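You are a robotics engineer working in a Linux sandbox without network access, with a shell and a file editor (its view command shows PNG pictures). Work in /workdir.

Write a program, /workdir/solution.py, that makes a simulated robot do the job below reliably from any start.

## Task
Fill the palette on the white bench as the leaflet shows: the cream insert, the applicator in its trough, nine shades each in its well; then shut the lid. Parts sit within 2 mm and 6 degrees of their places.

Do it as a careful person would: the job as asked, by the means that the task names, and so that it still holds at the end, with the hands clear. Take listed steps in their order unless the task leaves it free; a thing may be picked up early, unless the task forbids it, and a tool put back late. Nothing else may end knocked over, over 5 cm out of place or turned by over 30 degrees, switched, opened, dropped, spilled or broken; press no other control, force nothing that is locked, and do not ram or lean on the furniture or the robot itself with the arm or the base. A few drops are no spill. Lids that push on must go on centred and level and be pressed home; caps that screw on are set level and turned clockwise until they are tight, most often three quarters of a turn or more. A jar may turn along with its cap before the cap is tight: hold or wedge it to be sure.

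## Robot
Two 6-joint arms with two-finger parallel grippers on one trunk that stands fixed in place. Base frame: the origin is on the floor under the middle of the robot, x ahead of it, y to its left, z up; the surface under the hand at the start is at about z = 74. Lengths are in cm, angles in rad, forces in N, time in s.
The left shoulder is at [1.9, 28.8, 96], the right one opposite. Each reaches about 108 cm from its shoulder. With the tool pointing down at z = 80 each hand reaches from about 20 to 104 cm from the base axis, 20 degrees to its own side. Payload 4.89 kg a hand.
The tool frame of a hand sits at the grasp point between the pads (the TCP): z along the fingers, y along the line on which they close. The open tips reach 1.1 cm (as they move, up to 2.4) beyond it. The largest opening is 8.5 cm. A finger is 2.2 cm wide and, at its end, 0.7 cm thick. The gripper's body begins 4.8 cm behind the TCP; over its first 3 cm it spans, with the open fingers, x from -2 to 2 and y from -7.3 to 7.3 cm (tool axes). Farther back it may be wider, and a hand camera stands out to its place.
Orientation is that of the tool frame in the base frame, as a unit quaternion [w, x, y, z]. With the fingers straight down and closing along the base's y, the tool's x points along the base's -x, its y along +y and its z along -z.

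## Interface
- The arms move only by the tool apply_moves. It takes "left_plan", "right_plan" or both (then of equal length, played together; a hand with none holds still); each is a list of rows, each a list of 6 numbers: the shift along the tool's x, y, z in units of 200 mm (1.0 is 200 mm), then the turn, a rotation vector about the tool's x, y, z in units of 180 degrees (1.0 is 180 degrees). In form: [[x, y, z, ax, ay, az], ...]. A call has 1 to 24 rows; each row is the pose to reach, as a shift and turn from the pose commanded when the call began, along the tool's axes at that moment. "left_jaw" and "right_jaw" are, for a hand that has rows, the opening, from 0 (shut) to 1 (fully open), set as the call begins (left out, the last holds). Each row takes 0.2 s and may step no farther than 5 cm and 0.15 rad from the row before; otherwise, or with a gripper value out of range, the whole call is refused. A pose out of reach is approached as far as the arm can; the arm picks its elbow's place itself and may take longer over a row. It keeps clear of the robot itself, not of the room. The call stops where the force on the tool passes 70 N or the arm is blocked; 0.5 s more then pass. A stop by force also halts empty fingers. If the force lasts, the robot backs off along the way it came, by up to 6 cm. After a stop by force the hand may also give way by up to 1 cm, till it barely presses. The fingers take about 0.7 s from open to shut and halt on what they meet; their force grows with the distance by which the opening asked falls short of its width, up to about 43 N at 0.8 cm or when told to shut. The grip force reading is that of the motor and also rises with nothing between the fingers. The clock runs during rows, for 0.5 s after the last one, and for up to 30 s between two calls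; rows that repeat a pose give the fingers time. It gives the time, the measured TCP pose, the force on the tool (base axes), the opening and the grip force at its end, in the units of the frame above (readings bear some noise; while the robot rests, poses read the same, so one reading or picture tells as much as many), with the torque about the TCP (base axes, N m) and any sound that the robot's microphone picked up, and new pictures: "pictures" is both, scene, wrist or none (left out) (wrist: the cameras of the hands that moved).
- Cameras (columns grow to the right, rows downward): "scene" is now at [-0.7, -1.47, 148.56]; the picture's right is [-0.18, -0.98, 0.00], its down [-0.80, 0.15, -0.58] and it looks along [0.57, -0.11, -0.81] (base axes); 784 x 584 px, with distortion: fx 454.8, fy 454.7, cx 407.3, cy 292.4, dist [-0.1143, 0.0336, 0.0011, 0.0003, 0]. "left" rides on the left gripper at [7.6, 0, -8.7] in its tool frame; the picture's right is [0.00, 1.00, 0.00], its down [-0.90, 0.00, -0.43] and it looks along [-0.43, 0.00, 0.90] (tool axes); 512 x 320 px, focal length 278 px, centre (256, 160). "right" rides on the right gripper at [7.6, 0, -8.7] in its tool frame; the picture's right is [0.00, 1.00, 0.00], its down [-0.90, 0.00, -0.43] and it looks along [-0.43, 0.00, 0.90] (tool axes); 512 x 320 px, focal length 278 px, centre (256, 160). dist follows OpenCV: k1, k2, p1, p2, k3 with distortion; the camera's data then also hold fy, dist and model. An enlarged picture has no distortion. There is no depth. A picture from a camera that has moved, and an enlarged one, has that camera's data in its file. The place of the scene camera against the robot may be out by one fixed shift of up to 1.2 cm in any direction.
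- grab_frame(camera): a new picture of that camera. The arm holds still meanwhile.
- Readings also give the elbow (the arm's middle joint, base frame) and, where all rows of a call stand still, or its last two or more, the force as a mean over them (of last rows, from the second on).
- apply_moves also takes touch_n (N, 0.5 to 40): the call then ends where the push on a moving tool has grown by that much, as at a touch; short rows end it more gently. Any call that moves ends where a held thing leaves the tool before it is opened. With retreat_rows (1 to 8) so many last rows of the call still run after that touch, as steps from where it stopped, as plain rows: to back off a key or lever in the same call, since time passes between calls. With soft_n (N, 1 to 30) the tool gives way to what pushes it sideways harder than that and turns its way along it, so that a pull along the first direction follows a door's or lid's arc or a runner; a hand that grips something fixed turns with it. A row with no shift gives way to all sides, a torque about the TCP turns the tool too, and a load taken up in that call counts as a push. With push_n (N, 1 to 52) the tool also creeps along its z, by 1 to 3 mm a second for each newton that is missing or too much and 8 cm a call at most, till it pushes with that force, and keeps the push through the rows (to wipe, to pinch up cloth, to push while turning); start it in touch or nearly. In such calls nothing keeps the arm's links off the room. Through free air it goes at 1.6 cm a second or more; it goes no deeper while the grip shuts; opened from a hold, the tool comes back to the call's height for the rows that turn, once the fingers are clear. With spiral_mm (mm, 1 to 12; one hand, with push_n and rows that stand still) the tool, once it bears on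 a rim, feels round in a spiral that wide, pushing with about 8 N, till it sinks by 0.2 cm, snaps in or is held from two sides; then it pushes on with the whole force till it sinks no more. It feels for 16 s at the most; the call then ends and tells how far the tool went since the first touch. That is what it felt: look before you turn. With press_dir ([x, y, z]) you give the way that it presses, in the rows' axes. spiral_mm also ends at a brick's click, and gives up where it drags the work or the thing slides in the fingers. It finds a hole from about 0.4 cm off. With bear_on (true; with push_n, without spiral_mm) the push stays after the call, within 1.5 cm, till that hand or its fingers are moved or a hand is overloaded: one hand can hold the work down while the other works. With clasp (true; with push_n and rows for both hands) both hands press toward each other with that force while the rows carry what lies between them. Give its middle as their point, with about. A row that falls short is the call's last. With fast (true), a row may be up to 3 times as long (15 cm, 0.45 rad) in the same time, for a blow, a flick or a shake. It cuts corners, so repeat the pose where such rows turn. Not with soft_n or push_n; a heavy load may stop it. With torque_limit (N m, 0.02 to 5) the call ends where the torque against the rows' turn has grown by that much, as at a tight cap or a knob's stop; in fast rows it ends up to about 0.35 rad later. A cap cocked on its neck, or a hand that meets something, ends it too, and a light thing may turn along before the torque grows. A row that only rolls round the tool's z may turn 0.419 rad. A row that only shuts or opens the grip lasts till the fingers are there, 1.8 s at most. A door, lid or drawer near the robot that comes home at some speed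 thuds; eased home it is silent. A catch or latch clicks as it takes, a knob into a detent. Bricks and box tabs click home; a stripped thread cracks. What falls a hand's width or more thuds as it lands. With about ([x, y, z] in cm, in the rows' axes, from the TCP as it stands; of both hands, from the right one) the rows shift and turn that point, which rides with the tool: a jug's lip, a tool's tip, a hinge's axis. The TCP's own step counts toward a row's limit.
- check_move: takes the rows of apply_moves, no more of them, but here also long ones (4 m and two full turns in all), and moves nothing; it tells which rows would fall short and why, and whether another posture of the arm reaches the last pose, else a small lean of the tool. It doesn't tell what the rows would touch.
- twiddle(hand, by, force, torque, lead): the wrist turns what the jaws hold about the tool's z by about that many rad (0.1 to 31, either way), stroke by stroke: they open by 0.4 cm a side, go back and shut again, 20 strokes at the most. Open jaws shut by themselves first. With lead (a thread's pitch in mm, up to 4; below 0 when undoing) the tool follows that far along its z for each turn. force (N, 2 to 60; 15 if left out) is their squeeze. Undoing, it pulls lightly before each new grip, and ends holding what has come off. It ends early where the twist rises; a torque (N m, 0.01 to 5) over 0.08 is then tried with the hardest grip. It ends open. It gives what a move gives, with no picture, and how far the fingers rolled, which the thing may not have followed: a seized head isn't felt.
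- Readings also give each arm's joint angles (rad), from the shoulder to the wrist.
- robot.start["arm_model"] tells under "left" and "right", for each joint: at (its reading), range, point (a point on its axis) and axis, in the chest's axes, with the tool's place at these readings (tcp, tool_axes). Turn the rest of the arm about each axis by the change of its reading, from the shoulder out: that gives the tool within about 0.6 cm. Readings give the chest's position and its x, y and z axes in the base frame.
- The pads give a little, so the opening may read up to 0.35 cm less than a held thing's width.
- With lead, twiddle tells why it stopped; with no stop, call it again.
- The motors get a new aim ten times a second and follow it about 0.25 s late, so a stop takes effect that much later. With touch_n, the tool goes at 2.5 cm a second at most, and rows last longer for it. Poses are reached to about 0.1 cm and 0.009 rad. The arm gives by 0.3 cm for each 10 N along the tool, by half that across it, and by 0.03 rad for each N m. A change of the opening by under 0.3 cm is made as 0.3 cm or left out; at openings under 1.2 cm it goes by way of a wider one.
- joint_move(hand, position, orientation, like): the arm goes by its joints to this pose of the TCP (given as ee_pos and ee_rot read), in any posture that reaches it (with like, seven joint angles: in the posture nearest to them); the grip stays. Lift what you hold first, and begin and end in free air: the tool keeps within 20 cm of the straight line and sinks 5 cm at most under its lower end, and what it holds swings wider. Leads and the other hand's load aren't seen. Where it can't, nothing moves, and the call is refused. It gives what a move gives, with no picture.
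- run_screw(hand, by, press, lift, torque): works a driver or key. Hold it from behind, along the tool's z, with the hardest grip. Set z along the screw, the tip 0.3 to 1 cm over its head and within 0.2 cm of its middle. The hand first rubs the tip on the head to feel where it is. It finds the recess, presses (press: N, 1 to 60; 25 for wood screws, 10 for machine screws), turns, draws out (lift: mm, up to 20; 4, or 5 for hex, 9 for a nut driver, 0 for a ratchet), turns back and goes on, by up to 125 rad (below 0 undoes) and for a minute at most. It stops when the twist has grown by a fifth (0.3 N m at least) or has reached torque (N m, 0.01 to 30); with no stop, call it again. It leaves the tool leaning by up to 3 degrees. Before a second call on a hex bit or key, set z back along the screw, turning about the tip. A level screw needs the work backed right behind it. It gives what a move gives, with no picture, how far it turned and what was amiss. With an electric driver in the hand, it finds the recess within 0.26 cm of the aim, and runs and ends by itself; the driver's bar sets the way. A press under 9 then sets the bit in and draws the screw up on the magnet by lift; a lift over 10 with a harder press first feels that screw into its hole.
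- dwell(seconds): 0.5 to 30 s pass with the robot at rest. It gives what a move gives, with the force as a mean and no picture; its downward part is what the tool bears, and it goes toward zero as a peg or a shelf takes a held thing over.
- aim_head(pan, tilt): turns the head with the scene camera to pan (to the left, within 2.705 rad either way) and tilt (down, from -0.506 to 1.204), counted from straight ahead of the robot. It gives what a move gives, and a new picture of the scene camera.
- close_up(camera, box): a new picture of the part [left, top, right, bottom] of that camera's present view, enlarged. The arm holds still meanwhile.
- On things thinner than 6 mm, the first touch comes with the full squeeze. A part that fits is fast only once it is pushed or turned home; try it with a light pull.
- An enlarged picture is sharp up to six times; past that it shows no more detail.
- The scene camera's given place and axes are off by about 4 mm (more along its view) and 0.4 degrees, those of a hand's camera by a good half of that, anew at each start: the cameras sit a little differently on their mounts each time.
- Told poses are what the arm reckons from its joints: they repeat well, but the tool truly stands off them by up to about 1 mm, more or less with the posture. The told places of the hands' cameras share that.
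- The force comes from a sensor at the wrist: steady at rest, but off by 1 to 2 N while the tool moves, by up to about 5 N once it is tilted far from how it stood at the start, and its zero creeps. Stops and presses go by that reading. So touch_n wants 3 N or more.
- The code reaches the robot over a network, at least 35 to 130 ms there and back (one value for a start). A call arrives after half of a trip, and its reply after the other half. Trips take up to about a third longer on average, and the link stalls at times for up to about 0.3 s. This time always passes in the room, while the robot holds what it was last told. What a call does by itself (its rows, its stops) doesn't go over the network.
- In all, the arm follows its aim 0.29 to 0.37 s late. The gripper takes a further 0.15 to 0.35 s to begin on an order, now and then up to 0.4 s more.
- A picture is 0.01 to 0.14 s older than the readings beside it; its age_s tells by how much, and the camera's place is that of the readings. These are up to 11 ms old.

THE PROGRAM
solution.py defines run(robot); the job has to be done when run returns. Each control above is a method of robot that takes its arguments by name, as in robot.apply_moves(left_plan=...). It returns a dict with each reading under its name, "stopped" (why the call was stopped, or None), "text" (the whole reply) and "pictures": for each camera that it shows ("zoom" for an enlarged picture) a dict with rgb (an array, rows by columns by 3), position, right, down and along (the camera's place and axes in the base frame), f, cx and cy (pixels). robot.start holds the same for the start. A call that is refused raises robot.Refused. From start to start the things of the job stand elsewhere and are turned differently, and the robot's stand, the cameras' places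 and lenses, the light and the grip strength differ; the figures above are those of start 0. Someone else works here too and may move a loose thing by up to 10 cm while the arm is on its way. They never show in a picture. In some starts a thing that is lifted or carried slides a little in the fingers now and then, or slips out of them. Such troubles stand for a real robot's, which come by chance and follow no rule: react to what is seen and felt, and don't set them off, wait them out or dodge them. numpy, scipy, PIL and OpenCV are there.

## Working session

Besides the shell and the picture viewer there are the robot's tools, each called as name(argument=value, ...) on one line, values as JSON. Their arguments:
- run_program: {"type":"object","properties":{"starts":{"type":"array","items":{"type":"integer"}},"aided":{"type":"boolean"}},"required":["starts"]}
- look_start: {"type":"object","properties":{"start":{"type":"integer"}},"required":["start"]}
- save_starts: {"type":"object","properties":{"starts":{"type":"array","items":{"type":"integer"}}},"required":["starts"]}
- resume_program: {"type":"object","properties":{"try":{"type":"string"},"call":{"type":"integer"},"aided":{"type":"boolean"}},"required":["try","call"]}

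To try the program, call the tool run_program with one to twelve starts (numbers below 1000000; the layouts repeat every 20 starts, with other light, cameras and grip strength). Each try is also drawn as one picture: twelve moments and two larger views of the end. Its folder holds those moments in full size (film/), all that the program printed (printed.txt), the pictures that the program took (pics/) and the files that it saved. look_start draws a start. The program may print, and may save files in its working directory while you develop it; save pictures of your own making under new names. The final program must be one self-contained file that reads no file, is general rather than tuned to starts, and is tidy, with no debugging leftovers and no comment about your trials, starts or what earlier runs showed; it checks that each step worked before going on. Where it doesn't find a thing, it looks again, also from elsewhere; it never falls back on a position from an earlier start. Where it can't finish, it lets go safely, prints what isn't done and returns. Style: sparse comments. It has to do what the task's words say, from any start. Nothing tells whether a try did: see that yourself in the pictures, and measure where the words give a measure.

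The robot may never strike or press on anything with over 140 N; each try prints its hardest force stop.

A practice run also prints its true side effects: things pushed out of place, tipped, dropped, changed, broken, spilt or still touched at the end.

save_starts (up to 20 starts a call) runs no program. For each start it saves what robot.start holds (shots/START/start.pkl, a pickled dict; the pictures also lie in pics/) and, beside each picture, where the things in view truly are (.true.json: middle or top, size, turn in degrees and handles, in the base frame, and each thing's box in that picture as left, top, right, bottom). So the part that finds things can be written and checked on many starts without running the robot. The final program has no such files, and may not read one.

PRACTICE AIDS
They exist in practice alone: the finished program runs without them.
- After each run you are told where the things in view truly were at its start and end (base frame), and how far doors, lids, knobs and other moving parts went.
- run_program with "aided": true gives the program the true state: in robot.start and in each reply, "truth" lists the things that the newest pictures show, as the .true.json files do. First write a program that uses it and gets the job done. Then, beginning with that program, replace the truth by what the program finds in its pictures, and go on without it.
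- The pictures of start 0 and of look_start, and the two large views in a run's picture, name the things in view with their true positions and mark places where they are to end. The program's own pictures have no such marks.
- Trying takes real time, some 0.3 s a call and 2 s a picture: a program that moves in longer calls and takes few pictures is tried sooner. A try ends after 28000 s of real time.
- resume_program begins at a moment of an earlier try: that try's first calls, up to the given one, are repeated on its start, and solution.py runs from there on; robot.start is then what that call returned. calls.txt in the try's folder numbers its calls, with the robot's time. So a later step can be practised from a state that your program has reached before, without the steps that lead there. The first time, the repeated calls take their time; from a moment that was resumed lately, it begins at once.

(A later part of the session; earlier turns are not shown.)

```bash
cd /workdir; cat build.sh; wc -l src/*.py; cat src/c_job.py
```

```text
#!/bin/bash
# ./build.sh [extra files...]   or  ./build.sh final
cd /workdir
if [ "$1" = final ]; then cat src/a_vision.py src/b_hand.py src/c_job.py > solution.py
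else cat src/a_vision.py src/b_hand.py src/c_job.py src/d_debug.py "$@" > solution.py; fi
python3 -m py_compile solution.py && wc -l solution.py
  600 src/a_vision.py
  177 src/b_hand.py
  812 src/c_job.py
   98 src/d_debug.py
 1687 total


# ---------------------------------------------------------------- the job

TOLERANCE, NUDGES = 0.2, 6
CARRY_HEIGHT, DROP_HEIGHT = 1.4, 0.05
SAFE_HEIGHT = 13.5
OVER_LEAFLET = BENCH + 33
# Where the hands meet; the slant keeps both wrists off their straight posture.
MEETING = Pose.level([52, 0, BENCH + 36], 0.45)
FREE = (0.3, 0.3, 0.6, 0.2, 0.2, 0.1)
LEVEL = (0.15, 0.15, 0.01, 0.001, 0.001, 0.01)
LYING = (0.2, 0.2, 0.01, 0.001, 0.001, 0.03)
GRIPPED = (0.07, 0.06, 0.01, 0.003, 0.01, 0.02)
SLID = (0.004, 0.06, 0.25, 0.003, 0.02, 0.02)
LOOKALIKES = {"peach": "cocoa", "cocoa": "peach"}
PARTS = [INSERT, APPLICATOR, *PANS]


class Stuck(Exception):
    """The job can't go on."""


class Missing(Stuck):
    """A thing doesn't show anywhere."""


def yaws_like(yaw, period):
    """The wrist's turns that match a yaw, those with the camera toward the robot first."""
    period = period or np.pi / 12
    return sorted((y for y in wrap(yaw, period) + period * np.arange(-12, 13) if abs(y) < 2.2), key=abs)


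def lid_edge(angle, length=LID_LENGTH):
    return np.array([0.0, HINGE_Y - length * np.cos(angle), length * np.sin(angle)])


OPEN_LID = np.array([lid_edge(LID_OPEN, length) + [x, 0, 0] for length in np.linspace(0.5, LID_LENGTH, 15)
                     for x in np.linspace(-PALETTE_HALF[0], PALETTE_HALF[0], 13)])


def lid_gap(palette, poses, boxes):
    lid = palette(OPEN_LID)
    return min(inside_boxes(pose.local(lid), boxes).min() for pose in poses)


def over_rim(points):
    """Which points, in the palette's frame, lie over it but not over its pocket."""
    in_pocket = np.abs(points[:, :2] - [0, POCKET_Y]).max(1) < POCKET_HALF
    return (np.abs(points[:, :2]) < PALETTE_HALF).all(1) & ~in_pocket


def in_rim(points):
    """Which points, in the palette's frame, lie within its rim or its hinge."""
    return over_rim(points) & (points[:, 2] < np.where(points[:, 1] > HINGE_Y - 0.4, 0.3, -0.1))


def best_of(fits):
    return max(fits, key=lambda found: found[1])


class Job:
    def __init__(self, robot):
        self.robot = robot
        self.hands = [Hand(robot, name, robot.start) for name in ("left", "right")]
        self.seen, self.false_leads = {}, []
        self.drawn = np.zeros(3)
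        self.placed, self.flaws, self.shaken = set(), {}, False

    @property
    def palette(self):
        return self.seen["palette"]

    @property
    def left_to_do(self):
        return [part for part in PARTS if part not in self.placed]

    @property
    def safe(self):
        """The height of the grasp point at which the fingers pass over the open lid."""
        return BENCH + PALETTE_HEIGHT + SAFE_HEIGHT

    def place_of(self, hand, part):
        """Where a part's frame is to end."""
        if part is PALETTE:
            offset = np.zeros(3)
        elif part is APPLICATOR:
            offset = [0, TROUGH_Y, -0.5]
        else:
            offset = WELLS.get(part.name, 0) + np.array([0, POCKET_Y, -POCKET_DEPTH - part.heights[0]])
        return self.palette.at_height(hand.rim) @ Pose.level(offset, 0)

    # ------------------------------------------------------------ getting about

    def rise(self, hand):
        if hand.tips < BENCH + PALETTE_HEIGHT + 0.8:
            hand.lift_off()
        if hand.aim.p[2] < self.safe - 0.5:
            hand.go_to_height(self.safe)

    def park(self, hand):
        for _ in range(3):
            if hand.parked:
                return
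            self.rise(hand)
            drawn_back = Pose.level([min(hand.aim.p[0], 55), *hand.aim.p[1:]], hand.aim.yaw)
            hand.parked = hand.go(drawn_back, Pose.level([55, 45 * hand.side, BENCH + 40], 0))
        if not hand.parked:
            raise Stuck(f"the {hand.name} arm can't get out of the way")

    def nearer_hand(self, point):
        divide = self.palette.p[1] + 2 if "palette" in self.seen else 0.0
        hand, other = self.hands if point[1] > divide else self.hands[::-1]
        self.park(other)
        return hand

    def hand_for(self, point):
        hand = self.nearer_hand(point)
        if hand.rim is None:
            self.prepare(hand)
        return hand

    def fly(self, hand, goal, **options):
        """Over the lid to a pose, and gently down. Tells whether nothing was in the way."""
        self.rise(hand)
        level = max(self.safe, goal.p[2], hand.aim.p[2] if hand.aim.p[0] > 66 else 0)
        arrived = hand.go(hand.aim.at_height(max(level, hand.aim.p[2])), goal.at_height(level),
                          goal.at_height(max(self.safe, goal.p[2])), rest=1, **options)
        return arrived and (goal.p[2] >= self.safe or hand.go(goal, step=1, rest=1, touch_n=5))

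    def look_down(self, hand, point, yaw, half=None, height=0.0, past=3.0, aside=0.0, **options):
        self.fly(hand, Pose.level([*point[:2], self.safe + height], yaw).advanced([past, aside, 0]), **options)
        return hand.look(point, half) if half else hand.look()

    def look_from_high(self, hand, point, half, aside=0.0):
        return self.look_down(hand, point, 0.0, half, OVER_LEAFLET - self.safe, -3, aside)

    def route(self, hand, goal, boxes):
        """The shortest low way to the goal that keeps clear of the lid, else the way over it."""
        start = hand.aim
        margin = min(1.2, lid_gap(self.palette, (start, goal), boxes) - 0.15)

        def clear(a, b):
            return lid_gap(self.palette, between(a, b, 1.5), boxes) > margin

        def length(way):
            return sum(apart(a.p, b.p) + abs(a.yaw - b.yaw) for a, b in itertools.pairwise([start, *way, goal]))

        if clear(start, goal):
            return [goal]
        farthest = max(start.p[0], goal.p[0], self.palette.p[0] + 5) + 6
        stops = [Pose.level([x, y, max(start.p[2], goal.p[2])], yaw) for yaw in (start.yaw, goal.yaw)
                 for x, y, _ in self.palette(grid((-16, -13, -10.5, 0, 10.5, 13, 16), np.arange(-2, 31, 3.5)))
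                 if np.hypot(x, y) > 33 and x < farthest]
        ways = itertools.product([a for a in stops if clear(start, a)], [b for b in stops if clear(b, goal)])
        over = start.at_height(self.safe + 1), goal.at_height(self.safe + 1)
        return [*next((way for way in sorted(ways, key=length)[:400] if clear(*way)), over), goal]

    def carry(self, hand, part, held, goal):
        boxes = np.r_[hand_boxes(hand.width), part.boxes(held)]
        for stop in self.route(hand, goal, boxes):
            if not hand.go(stop, step=3, rest=1) or not hand.holds(part):
                return False
        return True

    # ------------------------------------------------------------ finding things

    def avoided(self, part):
        others = [self.seen[name].p for name in self.seen if name == LOOKALIKES.get(part.name)]
        return others + [place for name, place in self.false_leads if name == part.name]

    def lies_there(self, part, pose):
        """Whether views from several sides agree on a find, which they don't on a print on the leaflet."""
        hand, centre = self.nearer_hand(pose.p), np.array([*pose.p[:2], BENCH + 1.0])
        places = []
        for aside in (-8, 8, 0):
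            match = part.spot(self.look_from_high(hand, centre, max(part.half) + 3, aside), centre, 2.5)
            if match and any(apart(match[1].p, place) < 1.0 for place in places):
                return True
            places += [match[1].p] if match else []
        return False

    def best_match(self, part, searches):
        last = self.seen.get(part.name)
        for _ in range(3):
            matches = [match for view, centre, radius in searches
                       if (match := part.spot(view, centre, radius, self.avoided(part)))]
            if not matches:
                break
            score, pose = max(matches, key=lambda match: match[0] - (apart(match[1].p, last.p) / 150 if last else 0))
            if score > 0.8 or self.lies_there(part, pose):
                self.seen[part.name] = pose
                return True
            self.false_leads.append((part.name, pose.p))
        return False

    def survey(self, parts, pan=0.0):
        """Looks over the bench with the head camera."""
        for hand in self.hands:
            self.park(hand)
        frame = View(picture_of(self.robot.aim_head(pan=pan, tilt=0.92)))
        searches = []
        for y in (36, 0, -36):
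            centre = np.array([57, y, BENCH + 1.4])
            reply = self.robot.close_up(camera="scene", box=zoom_box(frame, frame.camera, centre, 26))
            searches.append((View(picture_of(reply), frame.white), centre, 27))
        return all([self.best_match(part, searches) for part in parts])

    def sweep(self, part):
        """Looks over the bench with the hands' cameras."""
        searches = []
        for hand, other in (self.hands, self.hands[::-1]):
            self.park(other)
            for x, y in itertools.product((40, 58, 74), (6, 34)):
                centre = np.array([x, y * hand.side, BENCH + 1.0])
                searches.append((self.look_from_high(hand, centre, 16), centre, 16))
        return self.best_match(part, searches)

    def look_around(self, hand, part, point):
        """Looks for a part from several sides of where it was."""
        centre = np.array([*point[:2], BENCH + 1.0])
        views = (self.look_down(hand, centre, yaw, 14, height=9, past=past)
                 for yaw, past in ((0, -3), (1.5, -3), (-1.5, -3), (0, -10)))
        return any(self.best_match(part, [(view, centre, 13)]) for view in views)

    def search(self, part):
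        """Looks for a part all over the bench."""
        for pan in (0.0, 0.4, -0.4):
            if self.survey([part], pan) or (pan == 0 and self.sweep(part)):
                return
            self.false_leads = []
        raise Missing(f"the {part.name} is nowhere to be seen")

    def measure_palette(self, hand, load=NO_BOXES):
        for side, past in ((0, -2), (0, -2), (1, -2), (0, 1), (1, -5), (0, -2)):
            guess = self.palette.at_height(hand.rim or BENCH + PALETTE_HEIGHT)
            view = self.look_down(hand, guess.p, yaws_like(guess.yaw, QUARTER)[side], past=past).hidden_by(load)
            match = PALETTE.spot(view, guess.p, 12)
            if match and apart(match[1].p, guess.p) > 3:
                self.seen["palette"] = match[1]
            elif match:
                depth = 0.03 if hand.rim else 0.4
                pose, share = fit([view], PALETTE.outline, match[1], (0.3, 0.3, depth, 0.002, 0.002, 0.05), 0.5)
                if share > 0.6:
                    self.seen["palette"] = Pose.level([*pose.p[:2], guess.p[2]], pose.yaw)
                    return view
            else:
                self.search(PALETTE)
                self.park(self.hands[hand is self.hands[0]])
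        raise Stuck("the palette can't be measured")

    def touch_front(self, hand, height):
        """Sets the fingertips on the palette's front wall, or on the lid over it. Gives their height."""
        yaw = yaws_like(self.palette.yaw + QUARTER, np.pi)[0]
        above = tips_at(self.palette([0, TROUGH_Y, height + 0.9]), yaw, 2.6)
        return hand.tips if self.fly(hand, above, width=2.6) and hand.feel_down_to(above.p[2] - 1.8) else None

    def prepare(self, hand):
        """Feels the rim's height and learns, from views of the palette, how the camera sits on the hand."""
        for _ in range(3):
            hand.white = self.measure_palette(hand).white
            rim = self.touch_front(hand, 0.0)
            if rim is None:
                continue
            centre, yaw = self.palette.at_height(rim).p, yaws_like(self.palette.yaw, QUARTER)[0]
            hand.lift_off()
            hand.go(hand.aim.moved(3.5 * UP), Pose.level(centre + 7 * UP, yaw), rest=1)
            views = [hand.look()] + [self.look_down(hand, centre, turn, 10, past=-1) for turn in (1.4, 0, -1.4)]
            matches = [PALETTE.spot(view, centre, 2) for view in views]
            if all(matches):
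                mount, pose, share = calibrate([(view, match[1]) for view, match in zip(views, matches)],
                                               PALETTE.outline, self.palette.at_height(rim))
                if share > 0.75:
                    hand.mount, hand.rim, self.seen["palette"] = mount, rim, pose
                    return
        raise Stuck(f"the {hand.name} camera can't be checked against the palette")

    # ------------------------------------------------------------ picking up

    def is_perched(self, hand, part, pose):
        """Whether a part rests in its tray as it was laid out."""
        level = abs(pose.p[2] - hand.rim - part.perch) < 0.3 and not part.leans_much(pose)
        return level and apart(pose.p, self.palette.p) > 9

    def grips(self, hand, part, pose, palette, missed=(), views=()):
        """The hand's poses for taking a part that keep clear of the lid, the best first."""
        yaws, perched = yaws_like(pose.yaw, part.period), self.is_perched(hand, part, pose)
        shifts = [0.0] if perched and part is not INSERT else part.shifts
        views = () if perched or part is INSERT else views
        # Fingers that reach under a part may catch what it lies on.
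        depth = part.depth if perched or pose.p[2] < hand.rim - 0.15 else part.bite + 0.16
        if part is INSERT and perched:
            # Fingers closing on the ribs that lie on the tray's rails would take the tray along.
            yaws = [yaw for yaw in yaws if abs(wrap(yaw - self.rails_bearing(pose), np.pi)) > QUARTER / 2]
        swing = pose.swing * min(1.0, 0.6 / pose.tilt) if part.leans_much(pose) else 0 * UP
        uphill = np.cross(UP, pose.swing) / pose.tilt if isinstance(part, Pan) and pose.tilt > 0.09 else 0 * UP
        rated = []
        for yaw, shift in itertools.product(yaws, shifts):
            along = spin(UP * yaw)[:, 0] @ uphill
            tips = Pose.leaning(pose.p, yaw, swing).advanced([shift + 0.4 * along, -hand.middle, -depth])
            goal = tips.advanced(UP * tip_reach(part.width))
            gap = lid_gap(palette, [goal.moved(UP * rise) for rise in (0, 2.5, 5.5)], hand_boxes(part.opening))
            ground = tips(footprints(part.opening))
            clutter = np.concatenate([[0.0], *(view.roughness(ground) for view in views)]).mean()
            tried = sum(np.exp(-apart(goal.p, old.p) ** 2) for old in missed if abs(wrap(yaw - old.yaw, np.pi)) < 0.5)
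            cost = 0.3 * abs(yaw) + 0.6 * abs(shift) + 4 * (uphill @ uphill - along ** 2) + 15 * clutter + 3 * tried
            rated.append((cost + (gap < 1.2) + 3 * in_rim(palette.local(ground)).any(), gap, goal))
< truncated lines 320-534 >
...ce_of(hand, PALETTE)])

    def sight(self, hand, part, held):
        """Measures the held part and its place from close by. Gives the part's pose and whether the place shows."""
        view = hand.look_at_load(part)
        held = self.in_hand(hand, view, part, held, SLID)
        if part not in PANS:
            view = hand.look()
        place = self.find_place(hand, view.hidden_by(part.boxes(held)), part)
        if place:
            self.follow(hand, part, place)
        return held, place is not None

    def stand_over(self, hand, part, held, yaw, height):
        """The hand's pose that has the part level over its place and nothing lower than `height` over the rim."""
        place = self.place_of(hand, part)
        yaw += wrap(place.yaw - held.yaw - yaw, part.period) if part.period else 0.0
        axes = spin(UP * yaw) @ spin(-held.swing * part.leans_much(held))
        middle = axes @ held(UP * sum(part.heights) / 2)
        return Pose([*(place.p - middle)[:2], hand.rim + height - hand.lowest(axes, part, held)], axes)

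    def line_up(self, hand, part, held, yaw):
        """Lowers a part to just over its place and trims its stand on what the camera shows."""
        goal = self.stand_over(hand, part, held, yaw, DROP_HEIGHT)
        hand.go(goal.at_height(hand.aim.p[2]))
        hand.go(goal.moved(0.6 * UP), step=1)
        if hand.feel_down_to(goal.p[2], 0.15):
            return False, held
        for _ in range(3):
            hand.settle(goal, 0.035)
            if not hand.holds(part):
                break
            if part is not INSERT:
                held, _ = self.sight(hand, part, held)
            goal = self.stand_over(hand, part, held, yaw, DROP_HEIGHT)
            error = hand.pose.change_to(goal)
            if np.hypot(*error[:2]) < 0.04 and abs(error[5]) * part.half[0] < 0.04 and abs(error[2]) < 0.05:
                break
        return hand.holds(part), held

    def put_in(self, hand, part, held):
        """Carries a part to its place and lets it go there, unless it is lost on the way."""
        for attempt in range(6):
            if hand.holds(part):
                hand.go_to_height(hand.rim + CARRY_HEIGHT - hand.lowest(hand.aim.R, part, held), step=0.6)
            if not hand.holds(part):
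                return
            yaw = yaws_like(self.palette.yaw, part.period or QUARTER)[0]
            lookout = self.stand_over(hand, part, held, yaw, CARRY_HEIGHT)
            if not self.carry(hand, part, held, lookout):
                continue
            if part is INSERT:
                # Right over the pocket, the insert would hide its edges.
                aside = np.copysign(1.0, -lookout.R[:, 1] @ self.palette.R[:, 1])
                hand.go(lookout.moved(spin(UP * yaw) @ [0.9, aside, 1.5 * attempt - 0.6]), step=1, rest=1)
            held, found = self.sight(hand, part, held)
            if not found or PALETTE.rim_share(hand.look().hidden_by(part.boxes(held)), self.palette) < 0.6:
                self.measure_palette(hand, part.boxes(held))
                self.fly(hand, self.stand_over(hand, part, held, yaw, CARRY_HEIGHT))
                continue
            ready, held = self.line_up(hand, part, held, yaw)
            if ready:
                if part is INSERT:
                    hand.feel_down_to(hand.aim.p[2] - 0.1 - POCKET_DEPTH)
                hand.set_jaw(part.loose)
                return
        raise Stuck(f"the {part.name} can't be brought to its place")

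    def inspect(self, hand, part, half):
        """Views of a part's place from three sides, each set right on the edges around that place."""
        for _ in range(2):
            views = [self.look_down(hand, self.place_of(hand, part).p, yaw, half, past=-3) for yaw in hand.sides]
            found = {view: place for view in views if (place := self.find_place(hand, view, part))}
            if len(found) > 1:
                self.follow(hand, part, mean_pose(list(found.values())))
                for view, place in found.items():
                    view.camera = self.place_of(hand, part) @ place.inverse() @ view.camera
                return list(found)
            self.measure_palette(hand)
        return []

    def check(self, hand, part, views):
        """A part's pose in the views, or None if it isn't near its place."""
        place = self.place_of(hand, part)
        if part is APPLICATOR:
            pose, share = best_of([fit(views, part.on_dark, place.advanced(shift), LYING, 0.3, 0.005)
                                   for shift in grid((-0.25, 0.25), (-0.3, 0, 0.3))])
            tilt = part.upright(fit(views, part.on_dark, pose, FREE, 0.3, 0.005)[0]).tilt
            return pose if share > 0.5 and tilt < 0.04 else None
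        pose, share = self.measure(part, views, [place], (0.2, 0.2, 0.3, 0.1, 0.1, 0.05), 0.2, 0.005)
        if share < 0.75:
            guesses = [match[1] for view in views if (match := part.spot(view, place.p + 0.2 * UP, 1.5))]
            pose, share = best_of([(pose, share), self.measure(part, views, guesses, FREE, 0.3, 0.005)])
        return pose if share > 0.5 else None

    def is_seated(self, hand, part, pose):
        place = self.place_of(hand, part)
        highest = pose.p[2] + part.half[0] * pose.tilt
        return apart(pose.p, place.p) < (0.14 if part is APPLICATOR else 0.25) and highest < place.p[2] + 0.19

    def stand_to_shove(self, hand, part, yaw, shift, opening):
        """The hand's pose over a well with each fingertip as low as what lies under it allows."""
        well = Pose.level(self.place_of(hand, part).p, yaw).advanced(shift)
        on_rim = over_rim(self.palette.local(well(tip_corners(opening)))).reshape(2, 2).any(0)
        heights = np.where(on_rim, -0.03, -0.1)
        roll = (heights[1] - heights[0]) / (part.width + FINGER)
        tips = well.at_height(hand.rim + heights.mean()).nudged([0, 0, 0, roll, 0, 0])
        return tips.advanced(UP * tip_reach(part.width))

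    def shove_home(self, hand, part, pose, place, lower):
        """Narrows the fingers over a well, which shoves a pan that rests on its ribs until it drops in."""
        raised = pose.p - place.p - PAN_HALF * pose.R[:, 2]
        across, along, _ = np.abs(raised @ place.R)
        yaw = yaws_like(place.yaw + QUARTER * (across > along), np.pi)[0]
        x, y, _ = Pose.level(place.p, yaw).local(pose.p)
        skew = abs(wrap(pose.yaw - place.yaw, QUARTER)) if part.period else 0.0
        opening = 2 * (PAN_HALF * (np.cos(skew) + np.sin(skew)) + abs(y) + 0.3)
        shift = [x, -hand.middle - 0.06 * np.sign(raised @ spin(UP * yaw)[:, 1]), 0]
        if not self.fly(hand, self.stand_to_shove(hand, part, yaw, shift, opening).moved(0.7 * UP), width=opening):
            return
        view = hand.look_at_load(part).hidden_by(part.boxes(hand.pose.inverse() @ pose))
        if place := self.find_place(hand, view, part):
            self.follow(hand, part, place)
        goal = self.stand_to_shove(hand, part, yaw, shift, opening).moved(-lower * UP)
        hand.settle(goal.moved(0.5 * UP))
        if not hand.feel_down_to(goal.p[2] + 0.08):
            hand.settle(goal, 0.025)
            hand.ease_jaw(opening, part.loose)
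            hand.lift_off()
            hand.set_jaw(opening)

    def slide_home(self, hand, pose, place):
        """Slides the applicator along its trough by closing the fingers, one on it and one at the palette's side."""
        yaw, opening, gap = yaws_like(place.yaw + QUARTER, np.pi)[0], 4.8, 0.25
        x, y, _ = place.local(pose.p)
        tips = Pose.level(place([-np.sign(x) * (PALETTE_HALF[0] + gap - opening / 2), y, 1.2]), yaw)
        # Only the corner of a leaning finger gets into the trough.
        front = np.sign(tips.R[:, 0] @ -place.R[:, 1])
        above = tips.nudged([0, 0, 0, 0, 0.3 * front, 0]).advanced([-0.65 * front, -hand.middle, tip_reach(opening)])
        if self.fly(hand, above, width=opening):
            hand.settle(above)
            if hand.feel_down_to(above.p[2] - 1.3, 0.06):
                hand.go(hand.aim.moved(-0.2 * UP), rest=2)
                hand.ease_jaw(opening, opening - gap - abs(x) - 0.17)

    def roll_home(self, hand, pose, place):
        """Rolls the applicator in its trough with one fingertip; the other hangs outside the palette."""
        yaw, opening = yaws_like(place.yaw, np.pi)[0], 3.4
        x, y, _ = place.local(pose.p)
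        start = np.clip(1.5 * y, -0.33, 0.33)
        stroke = np.clip(-np.sign(y) * max(0.4, 2 * abs(y)), -0.36 - start, 0.36 - start)
        above = tips_at(place([x, start - (opening + FINGER) / 2, 1.2]), yaw, opening)
        if self.fly(hand, above, width=opening) and hand.feel_down_to(above.p[2] - 1.1, 0.06):
            hand.go(hand.aim.moved(-0.1 * UP), rest=1)
            hand.go(hand.aim.moved(stroke * place.R[:, 1]), step=0.1, rest=1)

    def seat(self, hand, part):
        """Checks a part that was let go and nudges it home if need be."""
        for nudges in range(NUDGES + 1):
            views = self.inspect(hand, part, max(part.half) + 2)
            pose = self.check(hand, part, views) if views else None
            if pose is None:
                return False
            self.seen[part.name], place = pose, self.place_of(hand, part)
            self.flaws.pop(part, None)
            if self.is_seated(hand, part, pose):
                return True
            x, y, _ = np.abs(place.local(pose.p))
            if part is APPLICATOR and nudges == NUDGES:
                # In its trough it can't be gripped again.
                self.flaws[part] = np.hypot(x, y)
                return True
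            if part is APPLICATOR:
                (self.roll_home if y > min(x, 0.12) else self.slide_home)(hand, pose, place)
            elif part in PANS and np.hypot(x, y) < 1.2 and nudges < NUDGES:
                self.shove_home(hand, part, pose, place, min(0.02 * nudges, 0.07))
            else:
                return False
            self.shaken = True

    def fill(self, part, fumbled):
        for tries in range(7):
            self.shaken |= fumbled or tries > 0
            try:
                hand, held = self.pick(part, fumbled or tries > 0)
            except Missing:
                if part not in PANS:
                    raise
                hand, held = self.turn_over(part)
            if held:
                self.put_in(hand, part, held)
                # A hand that loses its load runs on a little.
                overrun = hand.travel * min(1.0, 5 / (np.linalg.norm(hand.travel) + 0.01))
                self.seen[part.name] = Pose.level(hand.pose(held.p) - overrun, hand.pose.yaw).at_height(hand.rim)
                hand.lift_off()
                hand.set_jaw(part.opening)
            if apart(self.seen[part.name].p, self.place_of(hand, part).p) < 3 and self.seat(hand, part):
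                self.placed.add(part)
                return
        raise Stuck(f"the {part.name} won't sit in its place")

    def go_over(self):
        """Looks whether the parts put in so far still sit in their places; any that doesn't is to be done again."""
        hand, self.shaken = self.hand_for(self.palette.p), False
        views = self.inspect(hand, INSERT, 8)
        for part in [part for part in PARTS if part in self.placed]:
            pose = self.check(hand, part, views) if views else None
            if not (pose and self.is_seated(hand, part, pose)) and not self.seat(hand, part):
                self.placed.remove(part)

    # ------------------------------------------------------------ the lid

    def swing_lid(self, hand):
        """Forks the fingers over the lid's edge, lifts it past upright and lets it down."""
        opening, yaw = 5.0, yaws_like(self.palette.yaw, np.pi)[0]

        def fork(degrees, side):
            angle = np.radians(degrees)
            depth = 1.6 if degrees > 45 else min(1.6, opening * np.tan(angle) - 0.3)
            return tips_at(self.palette(lid_edge(angle) - [0, side * (opening / 2 - 0.2), depth]), yaw, opening)

        if not self.fly(hand, fork(140, 0.6), width=opening):
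            return
        hand.go(*[fork(degrees, 1) for degrees in range(140, 79, -10)], step=1)
        hand.go(*[fork(degrees, -1) for degrees in (60, 50, 40, 30, 20, 15, 10, 6)], step=0.7)
        hand.go(hand.aim.moved(-1.5 * self.palette.R[:, 1]), step=0.3)

    def press_lid(self, hand):
        """Presses the lid's front until it is home. Tells whether it is."""
        if self.touch_front(hand, 2.0) is None and not hand.feel_down_to(hand.aim.p[2] - 2.0):
            return False
        if hand.tips < hand.rim + LID_SHUT_HEIGHT / 2:
            return False
        for _ in range(14):
            if hand.lift > 42 or (hand.lift > 10 and hand.clicked and hand.tips < hand.rim + LID_SHUT_HEIGHT + 0.1):
                break
            hand.go(hand.aim.moved(-0.25 * UP), step=0.1, rest=1)
        hand.go(hand.aim.moved(1.5 * UP), step=0.2)
        return hand.feel_down_to(hand.aim.p[2] - 2.0) and abs(hand.tips - hand.rim - LID_SHUT_HEIGHT) < 0.15

    def shut_lid(self):
        for _ in range(3):
            hand = self.hand_for(self.palette(lid_edge(LID_OPEN)))
            self.measure_palette(hand)
            hand.clicked = False
            self.swing_lid(hand)
            if self.press_lid(hand) or self.press_lid(hand):
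                return
        raise Stuck("the lid won't shut")

    # ------------------------------------------------------------ the whole

    def do(self):
        self.survey([PALETTE, *PARTS])
        if "palette" not in self.seen:
            self.search(PALETTE)
        handled = set()
        for _ in range(4 * len(PARTS)):
            if self.shaken and self.placed:
                self.go_over()
            elif self.left_to_do:
                part = self.left_to_do[0]
                self.fill(part, part in handled)
                handled.add(part)
                self.shaken |= not self.left_to_do
            elif np.linalg.norm(self.drawn) > 4:
                self.slide_palette(self.hand_for(self.palette.p), -0.6 * self.drawn)
                self.drawn = np.zeros(3)
            else:
                return self.shut_lid()
        raise Stuck("not all parts stay in their places")

    def let_go(self):
        for hand in self.hands:
            if hand.grip > 5 and hand.width > 0.4:
                hand.feel_down_to(BENCH + tip_reach(hand.width), 0.2)
                hand.set_jaw(hand.width + 1)
            self.park(hand)


def run(robot):
    job = Job(robot)
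    try:
        job.do()
    except (Stuck, robot.Refused) as reason:
        undone = [part.name for part in job.left_to_do] + ["lid"]
        print(f"Stopped: {reason}. Not done: {', '.join(undone)}.")
    for part, error in job.flaws.items():
        if error > TOLERANCE:
            print(f"Not done: the {part.name} lies {10 * error:.1f} mm off its place.")
    job.let_go()
```

```bash
cd /workdir; cat src/b_hand.py; cat exp/flip.py; cat src/d_debug.py
```

```text
PALETTE, INSERT, APPLICATOR = Palette(), Insert(), Applicator()
PANS = [Pan(shade) for shade in WELLS]


# ---------------------------------------------------------------- hands

# A hand's pose is that of its grasp point with z up, y along the closing line and the camera toward -x.
FLIP = np.diag([-1.0, 1.0, -1.0])
FULL_OPENING, FINGER = 8.5, 0.72
GIVE = 0.03  # cm for each N along the tool


def tip_reach(width):
    return float(np.interp(width, (0, 1.7, 2.6, 3.4, 4.3, 5.1, 6.8, 8.5),
                           (2.39, 2.43, 2.39, 2.31, 2.19, 2.07, 1.66, 1.08)))


def tips_at(point, yaw, width):
    return Pose.level(point + UP * tip_reach(width), yaw)


def tip_corners(width):
    return grid((-1.1, 1.1), np.array([-1, 1]) * (width / 2 + FINGER))


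def footprints(width):
    """The ground that the fingertips need."""
    across = width / 2 + np.linspace(0, FINGER + 0.2, 6)
    return grid(np.linspace(-1.25, 1.25, 13), np.r_[-across, across])


def finger_boxes(width):
    half, tip = width / 2, -tip_reach(width)
    slices = ((1.1, 0.8, 0.0, 1.6), (1.2, 1.3, 1.6, 3.2), (1.4, 2.4, 3.2, 4.4), (2.0, 3.4, 4.4, 6.5))
    return np.array([np.sort([[-x, side * (half + 0.12), tip + low], [x, side * (half + y), tip + high]], 0)
                     for side in (-1, 1) for x, y, low, high in slices])


def hand_boxes(width):
    links = min(7.3, width / 2 + 5)
    body = [[[-2, -links, 4.1], [2, links, 7.8]], [[-4, -5, 7.8], [4, 5, 40]], [[-9.5, -4.5, 6.9], [0, 4.5, 12]]]
    return np.r_[finger_boxes(width), body]


def between(start, goal, step):
    a, b = (np.r_[pose.p, pose.yaw, pose.swing] for pose in (start, goal))
    count = int(np.ceil(max(np.linalg.norm((b - a)[:3]) / step, np.linalg.norm((b - a)[3:]) / 0.12, 1e-3)))
    return [Pose.leaning(row[:3], row[3], row[4:]) for row in np.linspace(a, b, count + 1)[1:]]


def picture_of(reply):
    return next(iter(reply["pictures"].values()))


def zoom_box(frame, camera, point, half):
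    """The part of a camera's frame that shows `half` cm to all sides of the point."""
    size = np.array(frame.image.shape[1::-1], float)
    q = camera.local(point)
    extent = size / 2 * np.clip(half * frame.focal / q[2] / (size[1] / 2), 1 / 6, 1)
    middle = np.clip(frame.focal * q[:2] / q[2] + frame.centre, extent, size - extent)
    return [int(round(value)) for value in (*(middle - extent), *(middle + extent))]


class Hand:
    def __init__(self, robot, name, reply):
        self.robot, self.name, self.side = robot, name, 1 if name == "left" else -1
        self.clicked = False
        self.read(reply)
        self.aim = self.pose
        self.frame = View(picture_of(robot.grab_frame(camera=name)))
        self.camera_seat = self.pose.inverse() @ self.frame.told
        self.white, self.mount, self.rim = None, np.zeros(6), None
        self.middles = []
        self.parked, self.travel = False, np.zeros(3)

    def read(self, reply):
        w, x, y, z = reply[self.name + "_ee_rot"]
        self.pose = Pose(reply[self.name + "_ee_pos"], Rotation.from_quat([x, y, z, w]).as_matrix() @ FLIP)
        self.width = reply[self.name + "_gripper_width"]
        self.grip = reply[self.name + "_grip_force"]
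        self.lift = reply[self.name + "_contact_force"][2]
        self.stopped = reply.get("stopped")
        self.clicked |= any("heard" in line and "click" in line for line in reply.get("text", "").splitlines())

    @property
    def tips(self):
        return self.pose.p[2] - tip_reach(self.width)

    @property
    def middle(self):
        """Where along the closing line the camera has seen held things."""
        return float(np.median(self.middles)) if self.middles else 0.0

    @property
    def sides(self):
        """Three turns of the wrist that show a thing from different sides, the nearest first."""
        return np.array([1.5, 0, -1.5]) * (1 if self.aim.yaw > 0 else -1)

    def holds(self, part):
        return abs(self.width - part.width) < 0.2 and self.grip > 5

    def play(self, poses, width=None, **options):
        """One call through these poses. Tells whether it ran to its end."""
        changes = np.array([self.aim.change_to(pose) for pose in poses])
        options[self.name + "_plan"] = np.c_[changes[:, :3] @ FLIP / 20, changes[:, 3:] @ FLIP / np.pi].tolist()
        if width is not None:
            options[self.name + "_jaw"] = float(np.clip(width / FULL_OPENING, 0, 1))
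        self.read(self.robot.apply_moves(**options))
        self.parked, self.travel = False, self.pose.p - self.aim.p
        lag = poses[-1].change_to(self.pose)
        arrived = not self.stopped and np.linalg.norm(lag[:3]) < 0.6 and np.linalg.norm(lag[3:]) < 0.04
        self.aim = poses[-1].nudged(lag / 2) if arrived else self.pose
        return arrived

    def go(self, *goals, width=None, step=4.5, rest=0, **options):
        """Straight lines through the goals. Tells whether the hand got to the last."""
        poses = [pose for start, goal in zip((self.aim, *goals), goals) for pose in between(start, goal, step)]
        poses += poses[-1:] * rest
        return all(self.play(poses[k:k + 24], width, **options) for k in range(0, len(poses), 24))

    def go_to_height(self, z, **options):
        return self.go(self.aim.at_height(z), **options)

    def lowest(self, axes, part, held):
        """How high over the grasp point the lowest corner of the fingers or a held part lies."""
        tips = tip_corners(self.width) - UP * tip_reach(self.width)
        return float((np.r_[tips, part.corners(held)] @ axes[2]).min())

    def set_jaw(self, width):
        self.play([self.aim] * 3, width)

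    def pinch(self, width):
        """Grips with the fingertips pressed on the ground, which keeps them from climbing a thin part's sides."""
        for jaw in (None, width):
            self.play([self.aim] * 5, jaw, push_n=15)
        self.aim = self.pose.moved(-GIVE * self.lift * UP)
        self.go(self.pose, rest=1)

    def ease_jaw(self, start, end):
        """Moves the fingers in their least steps, as a long stroke would jolt what they touch."""
        for width in np.linspace(start, end, max(1, int(abs(end - start) / 0.31)) + 1)[1:]:
            self.set_jaw(width)

    def feel_to(self, goal, step=0.1):
        """Moves the hand gently. Tells whether it met something on the way."""
        self.go(goal, step=step, touch_n=3)
        return bool(self.stopped)

    def feel_down_to(self, z, step=0.1):
        return self.feel_to(self.aim.at_height(z), step)

    def lift_off(self):
        self.go(self.aim.moved(0.6 * UP), step=0.12)

    def settle(self, goal, leeway=0.05):
        """Works the joints' friction out with small shakes until the hand stands on the goal."""
        for _ in range(7):
            error = self.pose.change_to(goal)
            if np.hypot(*error[:2]) < 0.022 and abs(error[2]) < leeway and abs(error[5]) < 0.004:
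                return
            target = self.aim.nudged(0.7 * error)
            shakes = ((-0.15, 0.15, 0.1), (0.1, -0.1, 0), (-0.05, 0.05, 0), (0, 0, 0), (0, 0, 0))
            if not self.go(*[target.advanced(shake) for shake in shakes]):
                return

    def look_at_load(self, part):
        return self.look(self.pose([-0.6, 0, -2.4]), max(3.0, part.half[0] * 1.1))

    def look(self, point=None, half=None):
        if point is None:
            reply = self.robot.grab_frame(camera=self.name)
        else:
            box = zoom_box(self.frame, self.pose @ self.camera_seat, point, half)
            reply = self.robot.close_up(camera=self.name, box=box)
        return View(picture_of(reply), self.white, self.mount, self.pose, finger_boxes(self.width))

# ======== drop injection (face down)
_put = Job.put_in; _flipped = set(); RNG = []
def _fput(self, hand, part, held):
    if not RNG: RNG.append(np.random.default_rng(int(self.robot.start['left_ee_pos'][0] * 1000) + SEED))
    rng = RNG[0]
    if part in _flipped or part.name not in FLIPS: return _put(self, hand, part, held)
    _flipped.add(part)
    giver, taker, at = hand, self.hands[hand is self.hands[0]], hand.aim
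    offer, ready = (MEETING @ Pose.leaning(0 * UP, yaw, [-QUARTER * h.side, 0, 0]) for h, yaw in ((giver, QUARTER * giver.side), (taker, 0.0)))
    self.rise(giver); giver.go(at.at_height(110), offer, step=3, rest=1); taker.go(ready.advanced(18 * UP))
    h = self.take_over(taker, giver, UpturnedPan(part.name), Pose(giver.pose(held(-PAN_THICK * UP)), ready.R))
    taker.go(taker.aim.advanced(8 * UP), step=1); self.park(taker); self.park(giver)
    boxes = hand_boxes(3.4)
    for _ in range(50):
        t = rng.uniform(0.15, 1.0)
        spot = Pose.level(at.p * (1 - t) + t * self.place_of(hand, part).p + np.r_[rng.normal(0, 1.5, 2), 0], rng.uniform(-1, 1)).at_height(78.3)
        if lid_gap(self.palette, [spot, spot.moved(3 * UP), spot.moved(6 * UP)], boxes) > 1: break
    self.fly(taker, spot); taker.set_jaw(3.4); self.park(taker)
    for o in self.robot.grab_frame(camera='scene').get('truth', []): TRUE[o['name']] = o
    o = true_of(part); c = np.array(o['centre'])
    note('DROP', part.name, '0/0', 'at', c, 'tilt', o.get('tilt'), 'pal', self.palette.local(c)[:2].round(1), 'hand', spot)
    self.fly(hand, spot.at_height(self.safe)); hand.travel = np.zeros(3)
Job.put_in = _fput
_fill = Job.fill
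def _f1(self, part, fumbled):
    if part.name == STOP: raise Stuck('test over')
    _fill(self, part, fumbled)
Job.fill = _f1
SEED, FLIPS, STOP = 1, ('ivory', 'peach'), 'lemon'


# ======== development only
import pickle, functools, time, traceback
np.set_printoptions(suppress=True, linewidth=200, precision=3)
LOG = []; TRUE = {}; OUT = open('trace.txt', 'w'); STATE = dict(calls=0, depth=0)
def _f(v):
    if isinstance(v, Pose): return '<%.2f %.2f %.2f y%.1f t%.3f>' % (*v.p, np.degrees(v.yaw), v.tilt)
    if isinstance(v, (Part, Hand)): return v.name
    if isinstance(v, View): return 'V%s' % getattr(v, 'n', '')
    if isinstance(v, (tuple, list)): return '(' + ' '.join(map(_f, v)) + ')'
    if isinstance(v, (float, np.floating)): return '%.2f' % v
    if isinstance(v, np.ndarray): return str(v.round(3)) if v.size < 8 else 'arr'
    if isinstance(v, (Job, Outline)): return ''
    return str(v)
def note(*a):
    print('[%d]' % STATE['calls'] + ' ' * STATE['depth'], *map(_f, a), file=OUT, flush=True)
def _wrap(owner, name, before=False):
    raw = owner.__dict__[name] if isinstance(owner, type) else owner[name]
    static = isinstance(raw, staticmethod); fn = raw.__func__ if static else raw
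    def w(*a, **k):
        if before: note('>', name, *a)
        STATE['depth'] += 1
        try: r = fn(*a, **k)
        finally: STATE['depth'] -= 1
        note('<', name, *(() if before else a), '->', r); return r
    if isinstance(owner, type): setattr(owner, name, staticmethod(w) if static else w)
    else: owner[name] = w
for n in 'fill search look_around sweep survey prepare make_room shove_home locate roll_home slide_home swing_lid go_over lies_there turn_over take_over'.split(): _wrap(Job, n, True)
for n in 'measure measure_palette touch_front on_perch grip in_hand find_place check is_seated press_lid route put_in'.split(): _wrap(Job, n)
_wrap(globals(), 'fit'); _wrap(globals(), 'calibrate'); _wrap(Hand, 'feel_to'); _wrap(Part, 'spot')
_init = View.__init__
def _vinit(self, picture, white=None, mount=np.zeros(6), tool=None, boxes=None):
    _init(self, picture, white, mount, tool, boxes); self.n = len(LOG)
    LOG.append(dict(pic=dict(picture, rgb=cv2.imencode('.png', picture['rgb'])[1]), white=white, mount=mount, tool=tool and (tool.p, tool.R), boxes=boxes))
View.__init__ = _vinit
def true_of(part):
    key = {'insert': 'well insert'}.get(part.name, part.name)
    for n, o in TRUE.items():
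        if key in n: return o
_ih = Job.in_hand
def _in(self, hand, view, part, held, spread):
    r = _ih(self, hand, view, part, held, spread); o = true_of(part)
    if o and part in PANS and spread is SLID:
        ins = true_of(INSERT); yaw = self.palette.yaw
        well = Pose.level(ins['centre'], yaw)(WELLS[part.name])
        note('AIM', hand, part, ((np.array(o['centre']) - well) @ hand.pose.R)[:2], 'tips', hand.tips - hand.rim)
    if o: note('TRUE held', part.name, hand.pose.local(np.array(o['centre']) - UP * sum(part.heights) / 2), 'tilt', o['tilt'], 'est', r)
    return r
Job.in_hand = _in
_settle = Hand.settle
def _s(self, goal, *a):
    c = STATE['calls']; _settle(self, goal, *a); note('settle', STATE['calls'] - c, self.pose.change_to(goal))
Hand.settle = _s
_jaw = Hand.set_jaw
def _j(self, w):
    _jaw(self, w); note('jaw', w, '->', self.width, self.grip, 'lift', self.lift, self.pose)
Hand.set_jaw = _j
_take = Hand.pinch
def _t(self, w):
    _take(self, w); note('pinch', w, self.width, self.grip, 'lift', self.lift, self.pose)
Hand.pinch = _t
class Spy:
    def __init__(s, r): s.r = r; s.start = r.start; s.Refused = r.Refused
    def __getattr__(s, n):
        def call(**k):
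            r = getattr(s.r, n)(**k); STATE['calls'] += 1
            for o in r.get('truth', []): TRUE[o['name']] = o
            h = [l for l in r.get('text', '').splitlines() if 'heard' in l or 'short' in l]
            if h or (r.get('stopped') and 'touch_n' not in k): note('!!', (r.get('stopped') or '')[:110], *[x[:150] for x in h])
            return r
        return call
def _errors():
    pal = TRUE['papaya palette']; ins = true_of(INSERT); out = []
    yaw = np.radians(ins['yaw'] + wrap(pal['yaw'] - ins['yaw'], 90) / 2 + 90 * round((pal['yaw'] - ins['yaw']) / 90))
    F = Pose.level(pal['centre'], yaw)
    for part in [INSERT, APPLICATOR] + PANS:
        o = true_of(part); want = [0, TROUGH_Y, 0.1] if part is APPLICATOR else WELLS.get(part.name, 0) + np.array([0, POCKET_Y, 0.3])
        e = F.local(np.array(o['centre'])) - want
        out.append('%s %.2f%s' % (part.name[:4], np.hypot(*e[:2]), '' if abs(e[2]) < 0.05 else ' z%+.1f' % e[2]))
    return ' '.join(out) + ' pal %s %s' % (pal['centre'][:2], pal['yaw'])
def _end(robot):
    r = robot.grab_frame(camera='scene')
    if 'truth' in r:
        for o in r['truth']: TRUE[o['name']] = o
        note('END', _errors())
_sl = Job.shut_lid
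def _shut(self):
    if TRUE: note('BEFORE LID', _errors())
    _sl(self)
Job.shut_lid = _shut
_run = run
def run(robot):
    try: _run(Spy(robot))
    except Exception: print(traceback.format_exc()[-900:])
    try: _end(robot)
    except Exception as e: note('END failed', e)
    pickle.dump(LOG, open('views.pkl', 'wb'))
```

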